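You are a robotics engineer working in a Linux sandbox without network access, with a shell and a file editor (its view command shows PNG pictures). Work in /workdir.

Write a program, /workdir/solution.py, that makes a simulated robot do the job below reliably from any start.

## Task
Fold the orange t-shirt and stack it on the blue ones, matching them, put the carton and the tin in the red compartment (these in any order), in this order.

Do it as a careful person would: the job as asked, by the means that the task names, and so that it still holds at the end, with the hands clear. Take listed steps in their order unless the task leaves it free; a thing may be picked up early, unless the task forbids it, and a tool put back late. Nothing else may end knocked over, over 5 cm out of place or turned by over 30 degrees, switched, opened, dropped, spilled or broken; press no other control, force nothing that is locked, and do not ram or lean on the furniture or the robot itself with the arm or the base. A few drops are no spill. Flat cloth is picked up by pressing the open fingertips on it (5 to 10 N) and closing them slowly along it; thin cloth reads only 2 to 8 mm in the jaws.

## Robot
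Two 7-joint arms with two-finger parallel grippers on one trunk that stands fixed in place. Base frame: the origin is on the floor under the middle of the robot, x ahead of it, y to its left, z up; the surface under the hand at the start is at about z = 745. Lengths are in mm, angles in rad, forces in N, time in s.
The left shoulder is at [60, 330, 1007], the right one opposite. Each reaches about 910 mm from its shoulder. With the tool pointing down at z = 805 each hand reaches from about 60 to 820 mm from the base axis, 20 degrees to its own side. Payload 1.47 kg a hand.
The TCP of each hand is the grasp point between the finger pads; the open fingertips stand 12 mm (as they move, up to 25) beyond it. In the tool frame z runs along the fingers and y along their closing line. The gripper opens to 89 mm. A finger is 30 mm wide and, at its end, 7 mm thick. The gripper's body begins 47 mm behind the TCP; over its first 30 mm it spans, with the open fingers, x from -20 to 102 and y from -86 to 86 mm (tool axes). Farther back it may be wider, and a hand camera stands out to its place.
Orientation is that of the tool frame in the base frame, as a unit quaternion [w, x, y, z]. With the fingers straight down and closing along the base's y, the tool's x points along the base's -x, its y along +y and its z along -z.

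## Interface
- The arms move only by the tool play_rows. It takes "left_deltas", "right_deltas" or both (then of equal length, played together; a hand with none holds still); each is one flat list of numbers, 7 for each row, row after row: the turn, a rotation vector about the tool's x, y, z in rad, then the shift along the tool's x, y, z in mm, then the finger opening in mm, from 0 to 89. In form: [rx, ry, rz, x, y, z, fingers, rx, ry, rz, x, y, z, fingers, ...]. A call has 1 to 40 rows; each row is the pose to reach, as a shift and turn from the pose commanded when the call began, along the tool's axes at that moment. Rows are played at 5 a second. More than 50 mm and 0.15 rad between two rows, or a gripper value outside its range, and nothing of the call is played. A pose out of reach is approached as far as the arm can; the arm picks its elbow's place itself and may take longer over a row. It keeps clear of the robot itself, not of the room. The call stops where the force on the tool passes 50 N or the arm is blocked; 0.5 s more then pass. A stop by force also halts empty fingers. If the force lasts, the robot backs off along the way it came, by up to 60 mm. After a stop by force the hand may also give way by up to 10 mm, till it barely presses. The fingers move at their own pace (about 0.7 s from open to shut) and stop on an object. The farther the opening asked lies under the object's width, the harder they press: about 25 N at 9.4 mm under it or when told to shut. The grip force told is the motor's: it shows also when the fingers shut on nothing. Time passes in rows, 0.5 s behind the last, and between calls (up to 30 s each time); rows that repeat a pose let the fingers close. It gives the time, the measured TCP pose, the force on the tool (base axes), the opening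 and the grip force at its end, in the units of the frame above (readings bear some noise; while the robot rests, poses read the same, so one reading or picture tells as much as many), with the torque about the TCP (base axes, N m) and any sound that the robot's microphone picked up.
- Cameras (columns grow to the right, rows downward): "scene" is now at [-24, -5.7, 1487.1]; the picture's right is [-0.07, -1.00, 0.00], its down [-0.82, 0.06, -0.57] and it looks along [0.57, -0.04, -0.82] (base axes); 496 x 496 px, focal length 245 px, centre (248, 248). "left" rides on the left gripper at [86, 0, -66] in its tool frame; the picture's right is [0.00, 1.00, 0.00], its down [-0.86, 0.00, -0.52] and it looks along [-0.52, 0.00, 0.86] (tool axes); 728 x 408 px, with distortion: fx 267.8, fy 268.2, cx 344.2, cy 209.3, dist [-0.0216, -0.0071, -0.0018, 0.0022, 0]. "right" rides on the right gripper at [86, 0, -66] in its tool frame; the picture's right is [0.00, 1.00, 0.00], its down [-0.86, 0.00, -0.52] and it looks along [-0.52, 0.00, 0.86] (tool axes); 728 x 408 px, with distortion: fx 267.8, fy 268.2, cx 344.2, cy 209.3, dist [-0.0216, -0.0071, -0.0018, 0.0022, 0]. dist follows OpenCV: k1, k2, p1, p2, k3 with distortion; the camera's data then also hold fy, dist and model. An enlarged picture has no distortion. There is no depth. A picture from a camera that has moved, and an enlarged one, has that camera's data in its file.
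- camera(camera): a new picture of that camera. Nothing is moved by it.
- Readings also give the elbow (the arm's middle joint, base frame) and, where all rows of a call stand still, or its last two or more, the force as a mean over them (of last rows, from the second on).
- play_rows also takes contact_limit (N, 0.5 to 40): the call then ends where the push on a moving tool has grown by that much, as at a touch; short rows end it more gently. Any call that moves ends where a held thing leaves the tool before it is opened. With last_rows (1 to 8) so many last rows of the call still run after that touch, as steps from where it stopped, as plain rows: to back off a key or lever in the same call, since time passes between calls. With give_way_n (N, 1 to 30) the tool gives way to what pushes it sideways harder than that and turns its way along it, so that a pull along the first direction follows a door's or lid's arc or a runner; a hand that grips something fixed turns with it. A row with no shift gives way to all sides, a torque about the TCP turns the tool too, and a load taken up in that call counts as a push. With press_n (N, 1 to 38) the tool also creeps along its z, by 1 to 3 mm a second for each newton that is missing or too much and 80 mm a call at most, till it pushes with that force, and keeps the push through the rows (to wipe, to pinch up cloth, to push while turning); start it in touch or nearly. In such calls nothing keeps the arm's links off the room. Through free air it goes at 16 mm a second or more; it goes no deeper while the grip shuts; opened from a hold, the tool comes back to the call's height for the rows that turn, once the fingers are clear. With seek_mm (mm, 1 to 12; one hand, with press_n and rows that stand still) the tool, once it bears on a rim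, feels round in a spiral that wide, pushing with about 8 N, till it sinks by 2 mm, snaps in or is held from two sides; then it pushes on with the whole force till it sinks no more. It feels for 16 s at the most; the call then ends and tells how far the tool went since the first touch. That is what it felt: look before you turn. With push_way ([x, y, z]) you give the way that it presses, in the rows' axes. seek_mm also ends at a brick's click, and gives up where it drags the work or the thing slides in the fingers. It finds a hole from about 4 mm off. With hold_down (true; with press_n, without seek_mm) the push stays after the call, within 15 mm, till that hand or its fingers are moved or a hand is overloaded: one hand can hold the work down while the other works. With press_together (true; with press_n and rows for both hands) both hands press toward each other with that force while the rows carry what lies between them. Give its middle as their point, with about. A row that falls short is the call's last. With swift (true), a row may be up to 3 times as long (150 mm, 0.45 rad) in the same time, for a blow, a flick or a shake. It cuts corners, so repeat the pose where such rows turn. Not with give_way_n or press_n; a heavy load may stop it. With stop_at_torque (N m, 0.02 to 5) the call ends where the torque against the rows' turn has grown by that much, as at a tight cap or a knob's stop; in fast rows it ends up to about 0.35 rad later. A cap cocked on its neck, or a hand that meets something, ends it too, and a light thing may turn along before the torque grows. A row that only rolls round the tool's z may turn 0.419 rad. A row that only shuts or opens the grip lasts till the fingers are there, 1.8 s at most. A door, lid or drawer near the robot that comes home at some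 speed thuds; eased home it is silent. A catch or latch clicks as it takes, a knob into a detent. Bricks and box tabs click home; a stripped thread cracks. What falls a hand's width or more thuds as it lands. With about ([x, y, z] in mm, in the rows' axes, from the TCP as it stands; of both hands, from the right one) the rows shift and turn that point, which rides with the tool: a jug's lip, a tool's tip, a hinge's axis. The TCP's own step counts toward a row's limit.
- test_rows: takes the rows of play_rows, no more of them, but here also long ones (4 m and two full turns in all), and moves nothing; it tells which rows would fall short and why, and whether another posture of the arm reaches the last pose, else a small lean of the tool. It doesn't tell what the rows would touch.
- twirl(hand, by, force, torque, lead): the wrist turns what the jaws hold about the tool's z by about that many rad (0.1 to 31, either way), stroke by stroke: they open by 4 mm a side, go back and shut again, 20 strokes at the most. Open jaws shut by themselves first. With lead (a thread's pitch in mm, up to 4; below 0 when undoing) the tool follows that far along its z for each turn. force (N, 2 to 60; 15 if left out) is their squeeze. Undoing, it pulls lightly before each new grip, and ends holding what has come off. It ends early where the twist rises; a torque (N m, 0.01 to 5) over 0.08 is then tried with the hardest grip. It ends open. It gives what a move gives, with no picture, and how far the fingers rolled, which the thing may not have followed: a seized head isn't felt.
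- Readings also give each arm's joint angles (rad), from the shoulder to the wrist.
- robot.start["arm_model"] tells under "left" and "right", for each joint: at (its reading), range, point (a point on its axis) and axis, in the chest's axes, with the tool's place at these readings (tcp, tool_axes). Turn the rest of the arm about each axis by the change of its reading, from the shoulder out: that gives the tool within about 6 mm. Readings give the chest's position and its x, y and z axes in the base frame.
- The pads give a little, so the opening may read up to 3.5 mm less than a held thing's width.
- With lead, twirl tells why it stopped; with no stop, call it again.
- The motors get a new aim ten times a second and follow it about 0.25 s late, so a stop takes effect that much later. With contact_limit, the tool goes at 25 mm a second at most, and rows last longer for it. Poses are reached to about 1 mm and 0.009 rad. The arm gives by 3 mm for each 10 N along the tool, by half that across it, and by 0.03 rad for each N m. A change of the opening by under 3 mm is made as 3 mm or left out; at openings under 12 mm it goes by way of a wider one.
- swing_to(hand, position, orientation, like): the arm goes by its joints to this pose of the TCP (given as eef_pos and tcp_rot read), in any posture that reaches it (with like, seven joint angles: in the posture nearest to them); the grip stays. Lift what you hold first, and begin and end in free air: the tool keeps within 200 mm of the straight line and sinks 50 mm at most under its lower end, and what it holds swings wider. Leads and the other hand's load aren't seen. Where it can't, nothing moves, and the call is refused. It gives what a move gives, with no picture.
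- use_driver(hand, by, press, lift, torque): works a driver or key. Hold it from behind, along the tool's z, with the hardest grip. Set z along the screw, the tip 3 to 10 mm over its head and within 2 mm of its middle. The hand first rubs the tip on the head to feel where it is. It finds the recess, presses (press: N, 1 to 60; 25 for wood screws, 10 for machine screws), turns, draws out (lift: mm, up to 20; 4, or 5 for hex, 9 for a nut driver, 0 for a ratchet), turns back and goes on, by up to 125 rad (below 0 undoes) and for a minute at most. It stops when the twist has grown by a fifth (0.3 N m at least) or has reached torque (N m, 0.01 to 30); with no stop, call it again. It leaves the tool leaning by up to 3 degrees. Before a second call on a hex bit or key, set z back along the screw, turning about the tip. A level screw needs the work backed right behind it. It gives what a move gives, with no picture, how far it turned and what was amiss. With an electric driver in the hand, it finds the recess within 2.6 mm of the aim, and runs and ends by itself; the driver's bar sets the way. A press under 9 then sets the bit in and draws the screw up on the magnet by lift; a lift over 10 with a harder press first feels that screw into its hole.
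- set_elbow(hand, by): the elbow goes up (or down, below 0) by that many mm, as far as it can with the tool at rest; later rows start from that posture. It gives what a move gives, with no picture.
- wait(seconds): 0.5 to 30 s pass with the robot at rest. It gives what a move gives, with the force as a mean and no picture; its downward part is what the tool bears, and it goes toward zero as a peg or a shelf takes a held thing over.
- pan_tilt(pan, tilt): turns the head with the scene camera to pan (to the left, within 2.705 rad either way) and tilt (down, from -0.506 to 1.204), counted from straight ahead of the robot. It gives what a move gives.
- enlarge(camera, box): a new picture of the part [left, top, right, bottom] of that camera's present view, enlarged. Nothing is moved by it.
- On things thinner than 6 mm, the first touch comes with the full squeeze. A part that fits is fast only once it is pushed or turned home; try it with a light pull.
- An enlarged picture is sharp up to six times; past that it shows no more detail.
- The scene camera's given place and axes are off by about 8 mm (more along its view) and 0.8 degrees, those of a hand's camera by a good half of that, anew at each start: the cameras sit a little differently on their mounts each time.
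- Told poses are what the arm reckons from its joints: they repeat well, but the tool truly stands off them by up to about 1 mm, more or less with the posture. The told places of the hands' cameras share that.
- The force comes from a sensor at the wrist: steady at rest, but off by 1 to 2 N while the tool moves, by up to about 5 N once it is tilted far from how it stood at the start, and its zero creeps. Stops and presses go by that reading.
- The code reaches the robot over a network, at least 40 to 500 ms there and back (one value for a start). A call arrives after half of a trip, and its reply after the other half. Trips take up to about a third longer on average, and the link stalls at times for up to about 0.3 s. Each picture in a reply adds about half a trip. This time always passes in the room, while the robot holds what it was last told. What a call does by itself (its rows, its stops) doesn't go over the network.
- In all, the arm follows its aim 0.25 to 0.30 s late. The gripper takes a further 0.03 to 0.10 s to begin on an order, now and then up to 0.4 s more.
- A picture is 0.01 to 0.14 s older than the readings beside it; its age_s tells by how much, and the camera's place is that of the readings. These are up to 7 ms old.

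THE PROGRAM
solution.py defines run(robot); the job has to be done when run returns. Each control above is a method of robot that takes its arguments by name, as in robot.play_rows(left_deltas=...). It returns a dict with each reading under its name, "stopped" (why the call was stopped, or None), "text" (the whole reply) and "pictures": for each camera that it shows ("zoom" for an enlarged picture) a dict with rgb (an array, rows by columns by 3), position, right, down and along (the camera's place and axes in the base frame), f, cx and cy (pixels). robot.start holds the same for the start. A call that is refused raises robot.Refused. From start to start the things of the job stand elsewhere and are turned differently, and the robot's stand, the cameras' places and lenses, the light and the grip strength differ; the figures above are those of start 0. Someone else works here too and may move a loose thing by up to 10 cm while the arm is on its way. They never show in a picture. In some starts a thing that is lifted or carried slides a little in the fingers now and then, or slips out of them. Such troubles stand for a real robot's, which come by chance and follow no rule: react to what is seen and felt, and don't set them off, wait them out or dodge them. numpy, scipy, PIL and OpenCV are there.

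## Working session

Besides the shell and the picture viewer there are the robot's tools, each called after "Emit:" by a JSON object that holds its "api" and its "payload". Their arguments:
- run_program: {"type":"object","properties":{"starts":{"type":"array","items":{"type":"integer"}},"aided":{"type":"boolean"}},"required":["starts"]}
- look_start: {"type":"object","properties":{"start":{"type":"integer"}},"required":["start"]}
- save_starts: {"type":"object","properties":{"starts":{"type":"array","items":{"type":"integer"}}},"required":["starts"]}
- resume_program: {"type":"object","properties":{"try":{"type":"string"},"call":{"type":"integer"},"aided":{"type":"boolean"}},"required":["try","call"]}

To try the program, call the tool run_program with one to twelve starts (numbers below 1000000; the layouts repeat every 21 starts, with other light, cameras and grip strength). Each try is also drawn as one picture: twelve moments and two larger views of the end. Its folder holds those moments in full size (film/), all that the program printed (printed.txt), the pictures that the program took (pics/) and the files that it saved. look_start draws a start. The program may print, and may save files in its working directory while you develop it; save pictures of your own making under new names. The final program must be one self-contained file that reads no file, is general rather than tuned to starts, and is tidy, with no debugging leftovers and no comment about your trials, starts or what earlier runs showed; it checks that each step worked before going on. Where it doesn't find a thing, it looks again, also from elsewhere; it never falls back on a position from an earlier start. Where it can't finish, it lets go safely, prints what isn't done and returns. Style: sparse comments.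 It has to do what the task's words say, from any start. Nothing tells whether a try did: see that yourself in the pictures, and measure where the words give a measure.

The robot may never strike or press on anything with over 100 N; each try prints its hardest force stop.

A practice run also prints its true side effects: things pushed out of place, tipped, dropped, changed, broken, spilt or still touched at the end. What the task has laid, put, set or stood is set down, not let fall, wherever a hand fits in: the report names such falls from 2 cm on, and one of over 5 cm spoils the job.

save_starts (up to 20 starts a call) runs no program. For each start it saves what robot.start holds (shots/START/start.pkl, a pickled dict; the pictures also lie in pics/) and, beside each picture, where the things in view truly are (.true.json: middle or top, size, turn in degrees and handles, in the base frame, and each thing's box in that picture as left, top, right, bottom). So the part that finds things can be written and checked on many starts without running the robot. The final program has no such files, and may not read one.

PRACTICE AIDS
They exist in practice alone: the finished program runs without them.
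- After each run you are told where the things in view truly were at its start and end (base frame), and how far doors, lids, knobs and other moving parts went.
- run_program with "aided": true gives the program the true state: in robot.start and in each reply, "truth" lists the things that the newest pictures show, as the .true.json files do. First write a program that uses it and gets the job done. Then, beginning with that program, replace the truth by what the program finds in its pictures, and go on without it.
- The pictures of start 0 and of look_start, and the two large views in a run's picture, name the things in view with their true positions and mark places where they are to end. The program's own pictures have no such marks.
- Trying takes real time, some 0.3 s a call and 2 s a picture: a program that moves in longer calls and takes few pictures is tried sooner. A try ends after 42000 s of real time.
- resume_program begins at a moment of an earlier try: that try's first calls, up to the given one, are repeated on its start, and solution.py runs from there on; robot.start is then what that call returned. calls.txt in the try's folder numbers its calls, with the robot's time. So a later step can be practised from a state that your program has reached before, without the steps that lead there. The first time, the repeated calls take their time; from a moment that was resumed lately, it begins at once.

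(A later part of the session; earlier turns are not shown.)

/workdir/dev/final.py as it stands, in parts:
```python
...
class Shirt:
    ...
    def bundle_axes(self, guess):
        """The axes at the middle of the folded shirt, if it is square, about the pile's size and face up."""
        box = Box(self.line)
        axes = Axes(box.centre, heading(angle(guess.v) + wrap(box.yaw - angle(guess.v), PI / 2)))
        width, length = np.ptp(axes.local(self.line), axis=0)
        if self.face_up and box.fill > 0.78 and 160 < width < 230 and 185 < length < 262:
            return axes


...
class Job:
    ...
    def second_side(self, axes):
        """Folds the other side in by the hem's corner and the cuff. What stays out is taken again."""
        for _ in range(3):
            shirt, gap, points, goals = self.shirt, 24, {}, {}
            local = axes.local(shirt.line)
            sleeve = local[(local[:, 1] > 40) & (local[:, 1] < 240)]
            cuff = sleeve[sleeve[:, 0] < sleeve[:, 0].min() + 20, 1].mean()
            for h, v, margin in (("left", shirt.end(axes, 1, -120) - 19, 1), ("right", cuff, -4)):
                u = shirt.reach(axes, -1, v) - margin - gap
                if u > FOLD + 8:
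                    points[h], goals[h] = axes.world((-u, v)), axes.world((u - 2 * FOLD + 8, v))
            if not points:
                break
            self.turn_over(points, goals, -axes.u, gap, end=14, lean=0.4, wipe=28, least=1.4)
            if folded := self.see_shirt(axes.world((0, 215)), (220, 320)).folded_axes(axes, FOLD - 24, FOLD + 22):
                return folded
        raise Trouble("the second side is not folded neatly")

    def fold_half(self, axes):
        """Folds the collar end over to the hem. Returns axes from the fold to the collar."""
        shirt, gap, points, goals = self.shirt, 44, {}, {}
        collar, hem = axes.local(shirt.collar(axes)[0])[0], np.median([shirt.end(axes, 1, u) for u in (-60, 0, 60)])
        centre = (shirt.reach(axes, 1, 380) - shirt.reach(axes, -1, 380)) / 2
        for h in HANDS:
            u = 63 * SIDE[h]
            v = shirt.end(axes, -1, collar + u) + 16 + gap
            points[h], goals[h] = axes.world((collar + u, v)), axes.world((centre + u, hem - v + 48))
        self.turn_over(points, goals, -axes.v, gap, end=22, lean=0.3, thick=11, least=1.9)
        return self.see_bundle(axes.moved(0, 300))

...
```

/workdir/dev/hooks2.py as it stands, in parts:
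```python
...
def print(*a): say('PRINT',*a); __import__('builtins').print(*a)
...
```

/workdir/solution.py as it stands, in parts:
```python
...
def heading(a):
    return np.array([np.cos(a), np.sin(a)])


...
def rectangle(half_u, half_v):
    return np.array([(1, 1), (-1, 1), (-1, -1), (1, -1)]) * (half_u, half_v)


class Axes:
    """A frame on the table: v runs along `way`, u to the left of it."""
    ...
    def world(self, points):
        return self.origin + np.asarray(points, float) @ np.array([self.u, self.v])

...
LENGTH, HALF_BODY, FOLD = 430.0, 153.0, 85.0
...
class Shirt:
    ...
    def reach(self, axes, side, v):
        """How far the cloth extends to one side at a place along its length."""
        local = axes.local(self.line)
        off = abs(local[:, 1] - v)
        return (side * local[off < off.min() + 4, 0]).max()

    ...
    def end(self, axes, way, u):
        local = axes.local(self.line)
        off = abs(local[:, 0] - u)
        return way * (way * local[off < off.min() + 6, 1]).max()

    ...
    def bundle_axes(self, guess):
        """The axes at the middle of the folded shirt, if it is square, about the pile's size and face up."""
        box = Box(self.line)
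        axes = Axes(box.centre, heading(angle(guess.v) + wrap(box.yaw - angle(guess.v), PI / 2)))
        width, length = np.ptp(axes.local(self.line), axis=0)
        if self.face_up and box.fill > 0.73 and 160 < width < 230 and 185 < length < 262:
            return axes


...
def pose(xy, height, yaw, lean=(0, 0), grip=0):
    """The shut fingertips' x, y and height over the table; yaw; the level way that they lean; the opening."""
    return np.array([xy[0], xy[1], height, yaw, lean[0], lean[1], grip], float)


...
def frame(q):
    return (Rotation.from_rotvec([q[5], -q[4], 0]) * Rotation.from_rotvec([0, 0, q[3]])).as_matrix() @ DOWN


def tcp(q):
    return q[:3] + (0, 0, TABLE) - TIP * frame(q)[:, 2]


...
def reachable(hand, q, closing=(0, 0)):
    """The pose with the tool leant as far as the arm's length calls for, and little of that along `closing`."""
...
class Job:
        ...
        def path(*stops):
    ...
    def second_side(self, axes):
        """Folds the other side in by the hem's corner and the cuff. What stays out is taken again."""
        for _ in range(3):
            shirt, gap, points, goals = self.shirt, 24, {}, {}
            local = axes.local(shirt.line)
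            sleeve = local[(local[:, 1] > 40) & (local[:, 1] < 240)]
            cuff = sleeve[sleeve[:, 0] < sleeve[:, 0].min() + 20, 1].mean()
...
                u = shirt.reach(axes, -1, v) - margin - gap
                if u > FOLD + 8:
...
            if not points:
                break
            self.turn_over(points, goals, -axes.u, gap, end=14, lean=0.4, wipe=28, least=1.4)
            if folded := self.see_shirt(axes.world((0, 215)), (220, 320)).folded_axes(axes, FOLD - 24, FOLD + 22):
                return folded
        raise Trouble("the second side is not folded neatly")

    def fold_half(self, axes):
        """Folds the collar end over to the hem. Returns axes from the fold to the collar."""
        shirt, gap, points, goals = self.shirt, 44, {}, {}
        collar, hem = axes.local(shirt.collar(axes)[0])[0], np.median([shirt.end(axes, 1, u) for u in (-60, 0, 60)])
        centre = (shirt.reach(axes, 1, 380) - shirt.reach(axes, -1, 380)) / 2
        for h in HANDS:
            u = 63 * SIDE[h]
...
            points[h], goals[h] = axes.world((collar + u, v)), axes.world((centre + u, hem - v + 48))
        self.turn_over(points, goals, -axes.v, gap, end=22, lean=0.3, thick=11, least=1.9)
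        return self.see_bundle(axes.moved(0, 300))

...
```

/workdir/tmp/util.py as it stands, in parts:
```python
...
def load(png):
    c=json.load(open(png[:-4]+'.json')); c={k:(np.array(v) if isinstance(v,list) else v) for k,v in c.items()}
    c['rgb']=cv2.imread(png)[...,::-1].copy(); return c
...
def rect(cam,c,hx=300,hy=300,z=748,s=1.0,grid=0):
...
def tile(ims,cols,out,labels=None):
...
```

```bash
cd /workdir; python - <<'E'
import re
p='src/e_job.py'
import glob
def sub(old,new):
    n=0
    for p in sorted(glob.glob('src/*.py')):
        s=open(p).read()
        if old in s:
            n+=s.count(old); open(p,'w').write(s.replace(old,new))
    print(n,old[:60])
sub('''            for h, v, margin in (("left", shirt.end(axes, 1, -120) - 19, 1), ("right", cuff, -4)):
                u = shirt.reach(axes, -1, v) - margin - gap
                if u > FOLD + 8:
                    points[h], goals[h] = axes.world((-u, v)), axes.world((u - 2 * FOLD + 8, v))
''','''            # The cuff goes a little toward the hem, so that the shoulder stays shut in the last fold.
            for h, v, margin, slant in (("left", shirt.end(axes, 1, -120) - 19, 1, (0, 0)), ("right", cuff, -4, (2, 28))):
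                u = shirt.reach(axes, -1, v) - margin - gap
                if u > FOLD + 8:
                    points[h], goals[h] = axes.world((-u, v)), axes.world(np.add((u - 2 * FOLD + 8, v), slant))
''')
sub('v = shirt.end(axes, -1, collar + u) + 16 + gap','v = shirt.end(axes, -1, collar + u) + 9 + gap')
sub('box.fill > 0.78 and 160','box.fill > 0.73 and 160')
E
cat src/*.py dev/hooks2.py > solution.py; timeout 550 python tmp/dry.py 0,2 2>&1 | tail -15; cat tmp/sm.py; cat tmp/va.py; ls; ls runs | tail
```

```text
1             for h, v, margin in (("left", shirt.end(axes, 1,
1 v = shirt.end(axes, -1, collar + u) + 16 + gap
1 box.fill > 0.78 and 160
0 235.9 [] - | -/- | -/- | .00,.02/- c176 | -/- | .00,.26/.00,.26 c153 | .00,.24/.00,.24 c168 [(64, 145), (82, 133)] [] 
2 234.7 [] .02,.10 | -/- | -/- | .01,.04/- c190 | -/- | .00,.26/.00,.26 c164 | .00,.24/.00,.24 c168 [] [] 
import sys,re,pickle,numpy as np
pre=sys.argv[1]
for s in sys.argv[2].split(','):
    N=open(f'../runs/{pre}_start{s}/notes.txt').read().split('\n'); L=pickle.load(open(f'../runs/{pre}_start{s}/log.pkl','rb'))
    out=[];prev=''
    for i,l in enumerate(N):
        m=re.match(r'(\d+) (\w+) (\S*)',l)
        if m:
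            r=L[int(m[1])-1][1]; st=m[3]; w='%.1f/%.1f'%(r.get('left_grip_width',0),r.get('right_grip_width',0))
            if m[2]=='play_' and st.endswith('pinch') and prev.endswith('pinch'): out.append('['+[x for x in st.split('/') if x not in('take','pinch','spread','stack','turn_over')][0].replace('hang_by_','')[:5]+' '+w+']')
            txt=[str(v)[:70] for k,v in r.items() if 'reach' in k]
            if txt: out.append('#%s REACH %s'%(m[1],txt[0]))
            if r.get('stopped') and 'as much as was asked' not in r['stopped']: out.append('#%s STOP %s'%(m[1],r['stopped'][:110]))
            prev=st if m[2]=='play_' else ''
        elif l.startswith(('REFUSED','solution.Tr','Trouble','Value','Index','Key','Name','Type','Attr')) or (len(sys.argv)>3 and l.startswith(tuple(sys.argv[3].split(',')))): out.append(l[:70].replace('spacing ',''))
    print(s,' '.join(out))
import sys,pickle,numpy as np,cv2
from util import *
# all views (in order) with given tags, for starts
pre,tags,starts,cols,sc=sys.argv[1],sys.argv[2].split(','),sys.argv[3].split(','),int(sys.argv[4]),float(sys.argv[5])
out=sys.argv[6] if len(sys.argv)>6 else 'o.png'
ims=[];lab=[]
for s in starts:
    V=pickle.load(open(f'../runs/{pre}_start{s}/views.pkl','rb'))[0]
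    for v in V:
        if v[0] in tags:
            im=np.clip(v[3]*(175/v[2].mean()),0,255).astype(np.uint8)
            if im.shape[1]>900: im=im[100:-100,200:-200]; im=cv2.resize(im,None,fx=.66,fy=.66)
            ims.append(cv2.resize(im,None,fx=sc,fy=sc,interpolation=cv2.INTER_AREA)); lab.append(f'{s} {v[0]}')
tile(ims,cols,out,lab)
dev
log.pkl
notes.txt
pics
runs
shots
solution.py
src
start0
tmp
views.pkl
018_start12
018_start13
018_start14
018_start15
018_start16
018_start17
018_start18
018_start19
018_start8
018_start9
```

```bash
cd /workdir; cat src/*.py > solution.py; python -c "
import ast;ast.parse(open('solution.py').read())"; python -m pyflakes solution.py 2>&1 | head; grep -n "open(\|#" solution.py | cut -c1-150; awk 'length>131' solution.py | wc -l; cp solution.py dev/tidy_1.py; ls runs/018_start8 runs/018_start8/film | head -40
```

```text
python3.13: No module named pyflakes
83:# ---------------------------------------------------------------- pictures
351:# ---------------------------------------------------------------- arms
606:# ---------------------------------------------------------------- the job
609:PILE, TRAY = np.array([94.5, 114.5]), np.array([130.0, 180.0])  # half sizes
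610:GRIP = {"carton": (70, 8, -3), "tin": (50, 12, 0)}  # width, squeeze, height
623:    # ---- looking
730:    # ---- handling cloth
808:    # ---- spreading the shirt
889:    # ---- folding
914:            # The cuff goes a little toward the hem, so that the shoulder stays shut in the last fold.
941:    # ---- stacking
1034:    # ---- the carton and the tin
1068:                # The side that faces the camera widens the outline.
0
runs/018_start8:
calls.txt
film
film.png
log.pkl
notes.txt
pics
printed.txt
solution.py
views.pkl

runs/018_start8/film:
00_0s.png
01_20s.png
02_39s.png
03_59s.png
04_79s.png
05_103s.png
06_123s.png
07_147s.png
08_180s.png
09_215s.png
10_254s.png
11_289s.png
```

Emit:
{"api": "run_program", "payload": {"starts": [20,105,106,107,108,109,110,111,112,113,114,115]}}

```text
start 20: the program ran to its end; ended at 472 s after 219 calls; force stops 0; side effects: none; picture: runs/019_start20/film.png
truly, at the start (base frame, mm): orange t-shirt middle [746.0, 222.0, 777.0], its own corners (two of the hem, then the upper outer ends) [[667.0, 218.0, 746.0], [739.0, 225.0, 746.0], [794.0, 122.0, 746.0], [692.0, 299.0, 746.0]], the middle of its top edge [830.0, 198.0, 750.0], 21% lying open; carton middle [486.0, 191.0, 757.0], turned -122.0 degrees; red compartment top [607.0, -525.0, 750.0], turned -90.0 degrees; tin middle [326.0, 217.0, 758.0], turned -65.0 degrees
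truly, at the end (base frame, mm): orange t-shirt middle [421.0, -532.0, 805.0], its own corners (two of the hem, then the upper outer ends) [[485.0, -504.0, 805.0], [491.0, -563.0, 798.0], [434.0, -557.0, 799.0], [478.0, -585.0, 809.0]], the middle of its top edge [531.0, -529.0, 793.0], 28% lying open; carton middle [612.0, -469.0, 762.0], turned -89.0 degrees; red compartment top [609.0, -523.0, 750.0], turned -89.0 degrees; tin middle [614.0, -580.0, 763.0], turned -62.0 degrees; folded blue t-shirt middle [429.0, -525.0, 781.0], turned -89.0 degrees; gift tray middle [475.0, -524.0, 756.0], turned -89.0 degrees; folded blue t-shirt middle [435.0, -525.0, 760.0], turned -89.0 degrees

start 105: the program ran to its end; ended at 446 s after 219 calls; force stops 0; side effects: none; picture: runs/019_start105/film.png
truly, at the start (base frame, mm): orange t-shirt middle [657.0, 272.0, 777.0], its own corners (two of the hem, then the upper outer ends) [[578.0, 278.0, 746.0], [651.0, 276.0, 746.0], [693.0, 167.0, 746.0], [613.0, 356.0, 746.0]], the middle of its top edge [737.0, 238.0, 750.0], 21% lying open; carton middle [389.0, 164.0, 757.0], turned 0.0 degrees; red compartment top [561.0, -519.0, 750.0], turned -86.0 degrees; tin middle [281.0, 200.0, 758.0], turned -113.0 degrees; folded blue t-shirt middle [382.0, -530.0, 781.0], turned -86.0 degrees
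truly, at the end (base frame, mm): orange t-shirt middle [376.0, -537.0, 805.0], its own corners (two of the hem, then the upper outer ends) [[439.0, -520.0, 805.0], [456.0, -582.0, 800.0], [419.0, -541.0, 796.0], [439.0, -575.0, 806.0]], the middle of its top edge [484.0, -531.0, 802.0], 26% lying open; carton middle [563.0, -466.0, 762.0], turned -86.0 degrees; red compartment top [566.0, -518.0, 750.0], turned -86.0 degrees; tin middle [572.0, -578.0, 763.0], turned -91.0 degrees; folded blue t-shirt middle [387.0, -530.0, 781.0], turned -86.0 degrees; gift tray middle [433.0, -527.0, 756.0], turned -86.0 degrees; folded blue t-shirt middle [394.0, -528.0, 760.0], turned -86.0 degrees

start 106: the program ran to its end; ended at 448 s after 224 calls; force stops 0; side effects: none; picture: runs/019_start106/film.png
truly, at the start (base frame, mm): orange t-shirt middle [584.0, 223.0, 777.0], its own corners (two of the hem, then the upper outer ends) [[509.0, 196.0, 746.0], [577.0, 224.0, 746.0], [660.0, 143.0, 746.0], [509.0, 281.0, 746.0]], the middle of its top edge [671.0, 226.0, 750.0], 21% lying open; carton middle [408.0, 127.0, 757.0], turned 75.0 degrees; red compartment top [576.0, -590.0, 750.0], turned -96.0 degrees; tin middle [277.0, 171.0, 758.0], turned -82.0 degrees
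truly, at the end (base frame, mm): orange t-shirt middle [400.0, -562.0, 806.0], its own corners (two of the hem, then the upper outer ends) [[485.0, -545.0, 800.0], [479.0, -611.0, 798.0], [398.0, -621.0, 800.0], [458.0, -572.0, 808.0]], the middle of its top edge [507.0, -556.0, 793.0], 27% lying open; carton middle [588.0, -525.0, 762.0], turned 85.0 degrees; red compartment top [580.0, -582.0, 750.0], turned -95.0 degrees; tin middle [581.0, -637.0, 763.0], turned -67.0 degrees; folded blue t-shirt middle [400.0, -566.0, 781.0], turned -95.0 degrees; gift tray middle [446.0, -570.0, 756.0], turned -95.0 degrees; folded blue t-shirt middle [405.0, -571.0, 760.0], turned -95.0 degrees

start 107: the program ran to its end; ended at 1046 s after 396 calls; force stops 0; side effects: none; picture: runs/019_start107/film.png
truly, at the start (base frame, mm): orange t-shirt middle [735.0, 321.0, 777.0], its own corners (two of the hem, then the upper outer ends) [[658.0, 304.0, 746.0], [728.0, 323.0, 746.0], [800.0, 231.0, 746.0], [669.0, 388.0, 746.0]], the middle of its top edge [822.0, 311.0, 750.0], 21% lying open; carton middle [470.0, 251.0, 757.0], turned -170.0 degrees; red compartment top [607.0, -425.0, 750.0], turned -90.0 degrees; tin middle [384.0, 328.0, 758.0], turned -70.0 degrees; folded blue t-shirt middle [427.0, -425.0, 781.0], turned -90.0 degrees; folded blue t-shirt middle [432.0, -426.0, 760.0], turned -90.0 degrees; gift tray middle [473.0, -425.0, 756.0], turned -90.0 degrees
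truly, at the end (base frame, mm): orange t-shirt middle [423.0, -431.0, 806.0], its own corners (two of the hem, then the upper outer ends) [[504.0, -405.0, 798.0], [507.0, -469.0, 801.0], [452.0, -376.0, 801.0], [469.0, -457.0, 814.0]], the middle of its top edge [530.0, -433.0, 793.0], 27% lying open; carton middle [606.0, -373.0, 762.0], turned -88.0 degrees; red compartment top [609.0, -426.0, 750.0], turned -89.0 degrees; tin middle [612.0, -485.0, 763.0], turned -19.0 degrees; folded blue t-shirt middle [429.0, -429.0, 781.0], turned -89.0 degrees; gift tray middle [475.0, -428.0, 756.0], turned -89.0 degrees; folded blue t-shirt middle [436.0, -429.0, 760.0], turned -89.0 degrees
Starting over with the t-shirt: the t-shirt does not lie flat

start 108: the program ran to its end; ended at 478 s after 230 calls; force stops 0; side effects: none; picture: runs/019_start108/film.png
truly, at the start (base frame, mm): orange t-shirt middle [693.0, 149.0, 777.0], its own corners (two of the hem, then the upper outer ends) [[618.0, 124.0, 746.0], [686.0, 151.0, 746.0], [767.0, 67.0, 746.0], [620.0, 209.0, 746.0]], the middle of its top edge [780.0, 150.0, 750.0], 20% lying open; carton middle [381.0, 123.0, 757.0], turned -125.0 degrees; red compartment top [566.0, -589.0, 750.0], turned -94.0 degrees; tin middle [294.0, 145.0, 758.0], turned -98.0 degrees
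truly, at the end (base frame, mm): orange t-shirt middle [374.0, -585.0, 805.0], its own corners (two of the hem, then the upper outer ends) [[427.0, -558.0, 809.0], [445.0, -652.0, 799.0], [367.0, -638.0, 804.0], [435.0, -619.0, 818.0]], the middle of its top edge [485.0, -586.0, 798.0], 28% lying open; carton middle [558.0, -543.0, 762.0], turned -94.0 degrees; red compartment top [566.0, -593.0, 750.0], turned -94.0 degrees; tin middle [545.0, -654.0, 763.0], turned -85.0 degrees; folded blue t-shirt middle [386.0, -580.0, 781.0], turned -94.0 degrees; gift tray middle [432.0, -584.0, 756.0], turned -94.0 degrees; folded blue t-shirt middle [390.0, -585.0, 760.0], turned -94.0 degrees

start 109: the program ran to its end; ended at 508 s after 223 calls; force stops 0; side effects: none; picture: runs/019_start109/film.png
truly, at the start (base frame, mm): orange t-shirt middle [694.0, 265.0, 777.0], its own corners (two of the hem, then the upper outer ends) [[615.0, 261.0, 746.0], [687.0, 268.0, 746.0], [743.0, 165.0, 746.0], [639.0, 342.0, 746.0]], the middle of its top edge [778.0, 241.0, 750.0], 21% lying open; carton middle [505.0, 175.0, 757.0], turned 158.0 degrees; red compartment top [670.0, -536.0, 750.0], turned -92.0 degrees; tin middle [372.0, 223.0, 758.0], turned -80.0 degrees
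truly, at the end (base frame, mm): orange t-shirt middle [481.0, -522.0, 805.0], its own corners (two of the hem, then the upper outer ends) [[564.0, -499.0, 801.0], [571.0, -567.0, 798.0], [481.0, -518.0, 796.0], [533.0, -567.0, 811.0]], the middle of its top edge [582.0, -516.0, 793.0], 26% lying open; carton middle [670.0, -477.0, 762.0], turned 88.0 degrees; red compartment top [669.0, -532.0, 750.0], turned -92.0 degrees; tin middle [668.0, -590.0, 763.0], turned -82.0 degrees; folded blue t-shirt middle [489.0, -526.0, 781.0], turned -92.0 degrees; folded blue t-shirt middle [494.0, -529.0, 760.0], turned -92.0 degrees; gift tray middle [535.0, -528.0, 756.0], turned -92.0 degrees

start 110: the program ran to its end; ended at 429 s after 219 calls; force stops 0; side effects: none; picture: runs/019_start110/film.png
truly, at the start (base frame, mm): orange t-shirt middle [663.0, 222.0, 777.0], its own corners (two of the hem, then the upper outer ends) [[588.0, 248.0, 746.0], [658.0, 227.0, 746.0], [671.0, 111.0, 746.0], [642.0, 314.0, 746.0]], the middle of its top edge [732.0, 169.0, 750.0], 20% lying open; carton middle [435.0, 224.0, 757.0], turned 93.0 degrees; red compartment top [570.0, -489.0, 750.0], turned -92.0 degrees; tin middle [283.0, 269.0, 758.0], turned -94.0 degrees; folded blue t-shirt middle [391.0, -482.0, 781.0], turned -92.0 degrees
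truly, at the end (base frame, mm): orange t-shirt middle [378.0, -494.0, 805.0], its own corners (two of the hem, then the upper outer ends) [[442.0, -500.0, 799.0], [458.0, -532.0, 800.0], [401.0, -490.0, 805.0], [434.0, -550.0, 806.0]], the middle of its top edge [484.0, -491.0, 793.0], 26% lying open; carton middle [574.0, -448.0, 762.0], turned 88.0 degrees; red compartment top [573.0, -495.0, 750.0], turned -92.0 degrees; tin middle [570.0, -561.0, 763.0], turned -95.0 degrees; folded blue t-shirt middle [393.0, -488.0, 781.0], turned -92.0 degrees; gift tray middle [439.0, -490.0, 756.0], turned -92.0 degrees; folded blue t-shirt middle [397.0, -491.0, 760.0], turned -92.0 degrees

start 111: the program ran to its end; ended at 470 s after 228 calls; force stops 0; side effects: none; picture: runs/019_start111/film.png
truly, at the start (base frame, mm): orange t-shirt middle [653.0, 277.0, 777.0], its own corners (two of the hem, then the upper outer ends) [[577.0, 300.0, 746.0], [648.0, 282.0, 746.0], [666.0, 167.0, 746.0], [627.0, 368.0, 746.0]], the middle of its top edge [724.0, 227.0, 750.0], 20% lying open; carton middle [432.0, 264.0, 757.0], turned -21.0 degrees; red compartment top [571.0, -477.0, 750.0], turned -91.0 degrees; tin middle [334.0, 256.0, 758.0], turned -97.0 degrees
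truly, at the end (base frame, mm): orange t-shirt middle [388.0, -482.0, 806.0], its own corners (two of the hem, then the upper outer ends) [[469.0, -446.0, 798.0], [438.0, -518.0, 809.0], [429.0, -506.0, 797.0], [445.0, -527.0, 817.0]], the middle of its top edge [492.0, -479.0, 793.0], 27% lying open; carton middle [570.0, -426.0, 762.0], turned -89.0 degrees; red compartment top [575.0, -478.0, 750.0], turned -90.0 degrees; tin middle [573.0, -538.0, 763.0], turned -98.0 degrees; folded blue t-shirt middle [395.0, -478.0, 781.0], turned -90.0 degrees; gift tray middle [441.0, -478.0, 756.0], turned -90.0 degrees; folded blue t-shirt middle [400.0, -479.0, 760.0], turned -90.0 degrees

start 112: the program ran to its end; ended at 477 s after 219 calls; force stops 0; side effects: none; picture: runs/019_start112/film.png
truly, at the start (base frame, mm): orange t-shirt middle [723.0, 288.0, 777.0], its own corners (two of the hem, then the upper outer ends) [[644.0, 277.0, 746.0], [716.0, 290.0, 746.0], [780.0, 193.0, 746.0], [663.0, 360.0, 746.0]], the middle of its top edge [809.0, 271.0, 750.0], 20% lying open; carton middle [486.0, 326.0, 757.0], turned -70.0 degrees; red compartment top [611.0, -451.0, 750.0], turned -99.0 degrees; tin middle [377.0, 308.0, 758.0], turned -98.0 degrees
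truly, at the end (base frame, mm): orange t-shirt middle [425.0, -413.0, 806.0], its own corners (two of the hem, then the upper outer ends) [[482.0, -400.0, 816.0], [501.0, -494.0, 799.0], [455.0, -430.0, 796.0], [468.0, -462.0, 812.0]], the middle of its top edge [525.0, -419.0, 793.0], 28% lying open; carton middle [613.0, -393.0, 762.0], turned -99.0 degrees; red compartment top [613.0, -448.0, 750.0], turned -99.0 degrees; tin middle [597.0, -504.0, 763.0], turned -117.0 degrees; folded blue t-shirt middle [436.0, -420.0, 781.0], turned -99.0 degrees; gift tray middle [481.0, -427.0, 756.0], turned -99.0 degrees; folded blue t-shirt middle [439.0, -428.0, 760.0], turned -99.0 degrees

start 113: the program ran to its end; ended at 917 s after 342 calls; force stops 0; side effects: none; picture: runs/019_start113/film.png
truly, at the start (base frame, mm): orange t-shirt middle [703.0, 184.0, 777.0], its own corners (two of the hem, then the upper outer ends) [[624.0, 172.0, 746.0], [696.0, 186.0, 746.0], [761.0, 89.0, 746.0], [641.0, 255.0, 746.0]], the middle of its top edge [789.0, 169.0, 750.0], 21% lying open; carton middle [437.0, 217.0, 757.0], turned 93.0 degrees; red compartment top [633.0, -534.0, 750.0], turned -91.0 degrees; tin middle [358.0, 211.0, 758.0], turned -62.0 degrees
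truly, at the end (base frame, mm): orange t-shirt middle [449.0, -528.0, 804.0], its own corners (two of the hem, then the upper outer ends) [[521.0, -525.0, 798.0], [536.0, -569.0, 799.0], [457.0, -495.0, 804.0], [526.0, -562.0, 805.0]], the middle of its top edge [555.0, -536.0, 793.0], 27% lying open; carton middle [633.0, -488.0, 762.0], turned 88.0 degrees; red compartment top [633.0, -537.0, 750.0], turned -92.0 degrees; tin middle [630.0, -600.0, 763.0], turned -65.0 degrees; folded blue t-shirt middle [453.0, -531.0, 781.0], turned -92.0 degrees; gift tray middle [499.0, -532.0, 756.0], turned -92.0 degrees; folded blue t-shirt middle [457.0, -534.0, 760.0], turned -92.0 degrees
Starting over with the t-shirt: the second side is not folded neatly

start 114: the program ran to its end; ended at 429 s after 224 calls; force stops 0; side effects: none; picture: runs/019_start114/film.png
truly, at the start (base frame, mm): orange t-shirt middle [698.0, 376.0, 777.0], its own corners (two of the hem, then the upper outer ends) [[627.0, 340.0, 746.0], [690.0, 376.0, 746.0], [783.0, 306.0, 746.0], [616.0, 424.0, 746.0]], the middle of its top edge [784.0, 390.0, 750.0], 20% lying open; carton middle [442.0, 365.0, 757.0], turned -70.0 degrees; red compartment top [628.0, -432.0, 750.0], turned -91.0 degrees; tin middle [312.0, 289.0, 758.0], turned -107.0 degrees
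truly, at the end (base frame, mm): orange t-shirt middle [439.0, -430.0, 805.0], its own corners (two of the hem, then the upper outer ends) [[505.0, -419.0, 808.0], [510.0, -458.0, 799.0], [465.0, -445.0, 799.0], [493.0, -478.0, 809.0]], the middle of its top edge [549.0, -421.0, 795.0], 27% lying open; carton middle [621.0, -379.0, 762.0], turned -91.0 degrees; red compartment top [629.0, -432.0, 750.0], turned -91.0 degrees; tin middle [621.0, -491.0, 763.0], turned -104.0 degrees; folded blue t-shirt middle [449.0, -428.0, 781.0], turned -91.0 degrees; gift tray middle [495.0, -429.0, 756.0], turned -91.0 degrees; folded blue t-shirt middle [453.0, -430.0, 760.0], turned -91.0 degrees

start 115: the program ran to its end; ended at 1810 s after 650 calls; force stops 0; side effects: none; picture: runs/019_start115/film.png
truly, at the start (base frame, mm): orange t-shirt middle [668.0, 290.0, 777.0], its own corners (two of the hem, then the upper outer ends) [[592.0, 314.0, 746.0], [663.0, 295.0, 746.0], [679.0, 180.0, 746.0], [644.0, 381.0, 746.0]], the middle of its top edge [739.0, 239.0, 750.0], 21% lying open; carton middle [408.0, 244.0, 757.0], turned -95.0 degrees; red compartment top [557.0, -475.0, 750.0], turned -90.0 degrees; tin middle [325.0, 260.0, 758.0], turned -56.0 degrees
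truly, at the end (base frame, mm): orange t-shirt middle [384.0, -451.0, 804.0], its own corners (two of the hem, then the upper outer ends) [[471.0, -433.0, 799.0], [449.0, -481.0, 806.0], [437.0, -406.0, 801.0], [446.0, -488.0, 814.0]], the middle of its top edge [496.0, -452.0, 793.0], 28% lying open; carton middle [572.0, -394.0, 762.0], turned -89.0 degrees; red compartment top [572.0, -455.0, 750.0], turned -89.0 degrees; tin middle [576.0, -506.0, 763.0], turned -43.0 degrees; folded blue t-shirt middle [392.0, -458.0, 781.0], turned -89.0 degrees; gift tray middle [438.0, -458.0, 756.0], turned -89.0 degrees; folded blue t-shirt middle [398.0, -458.0, 760.0], turned -89.0 degrees
The t-shirt differs from the pile by 34 mm.
Starting over with the t-shirt: the second side is not folded neatly
Starting over with the t-shirt: the t-shirt does not lie flat
```

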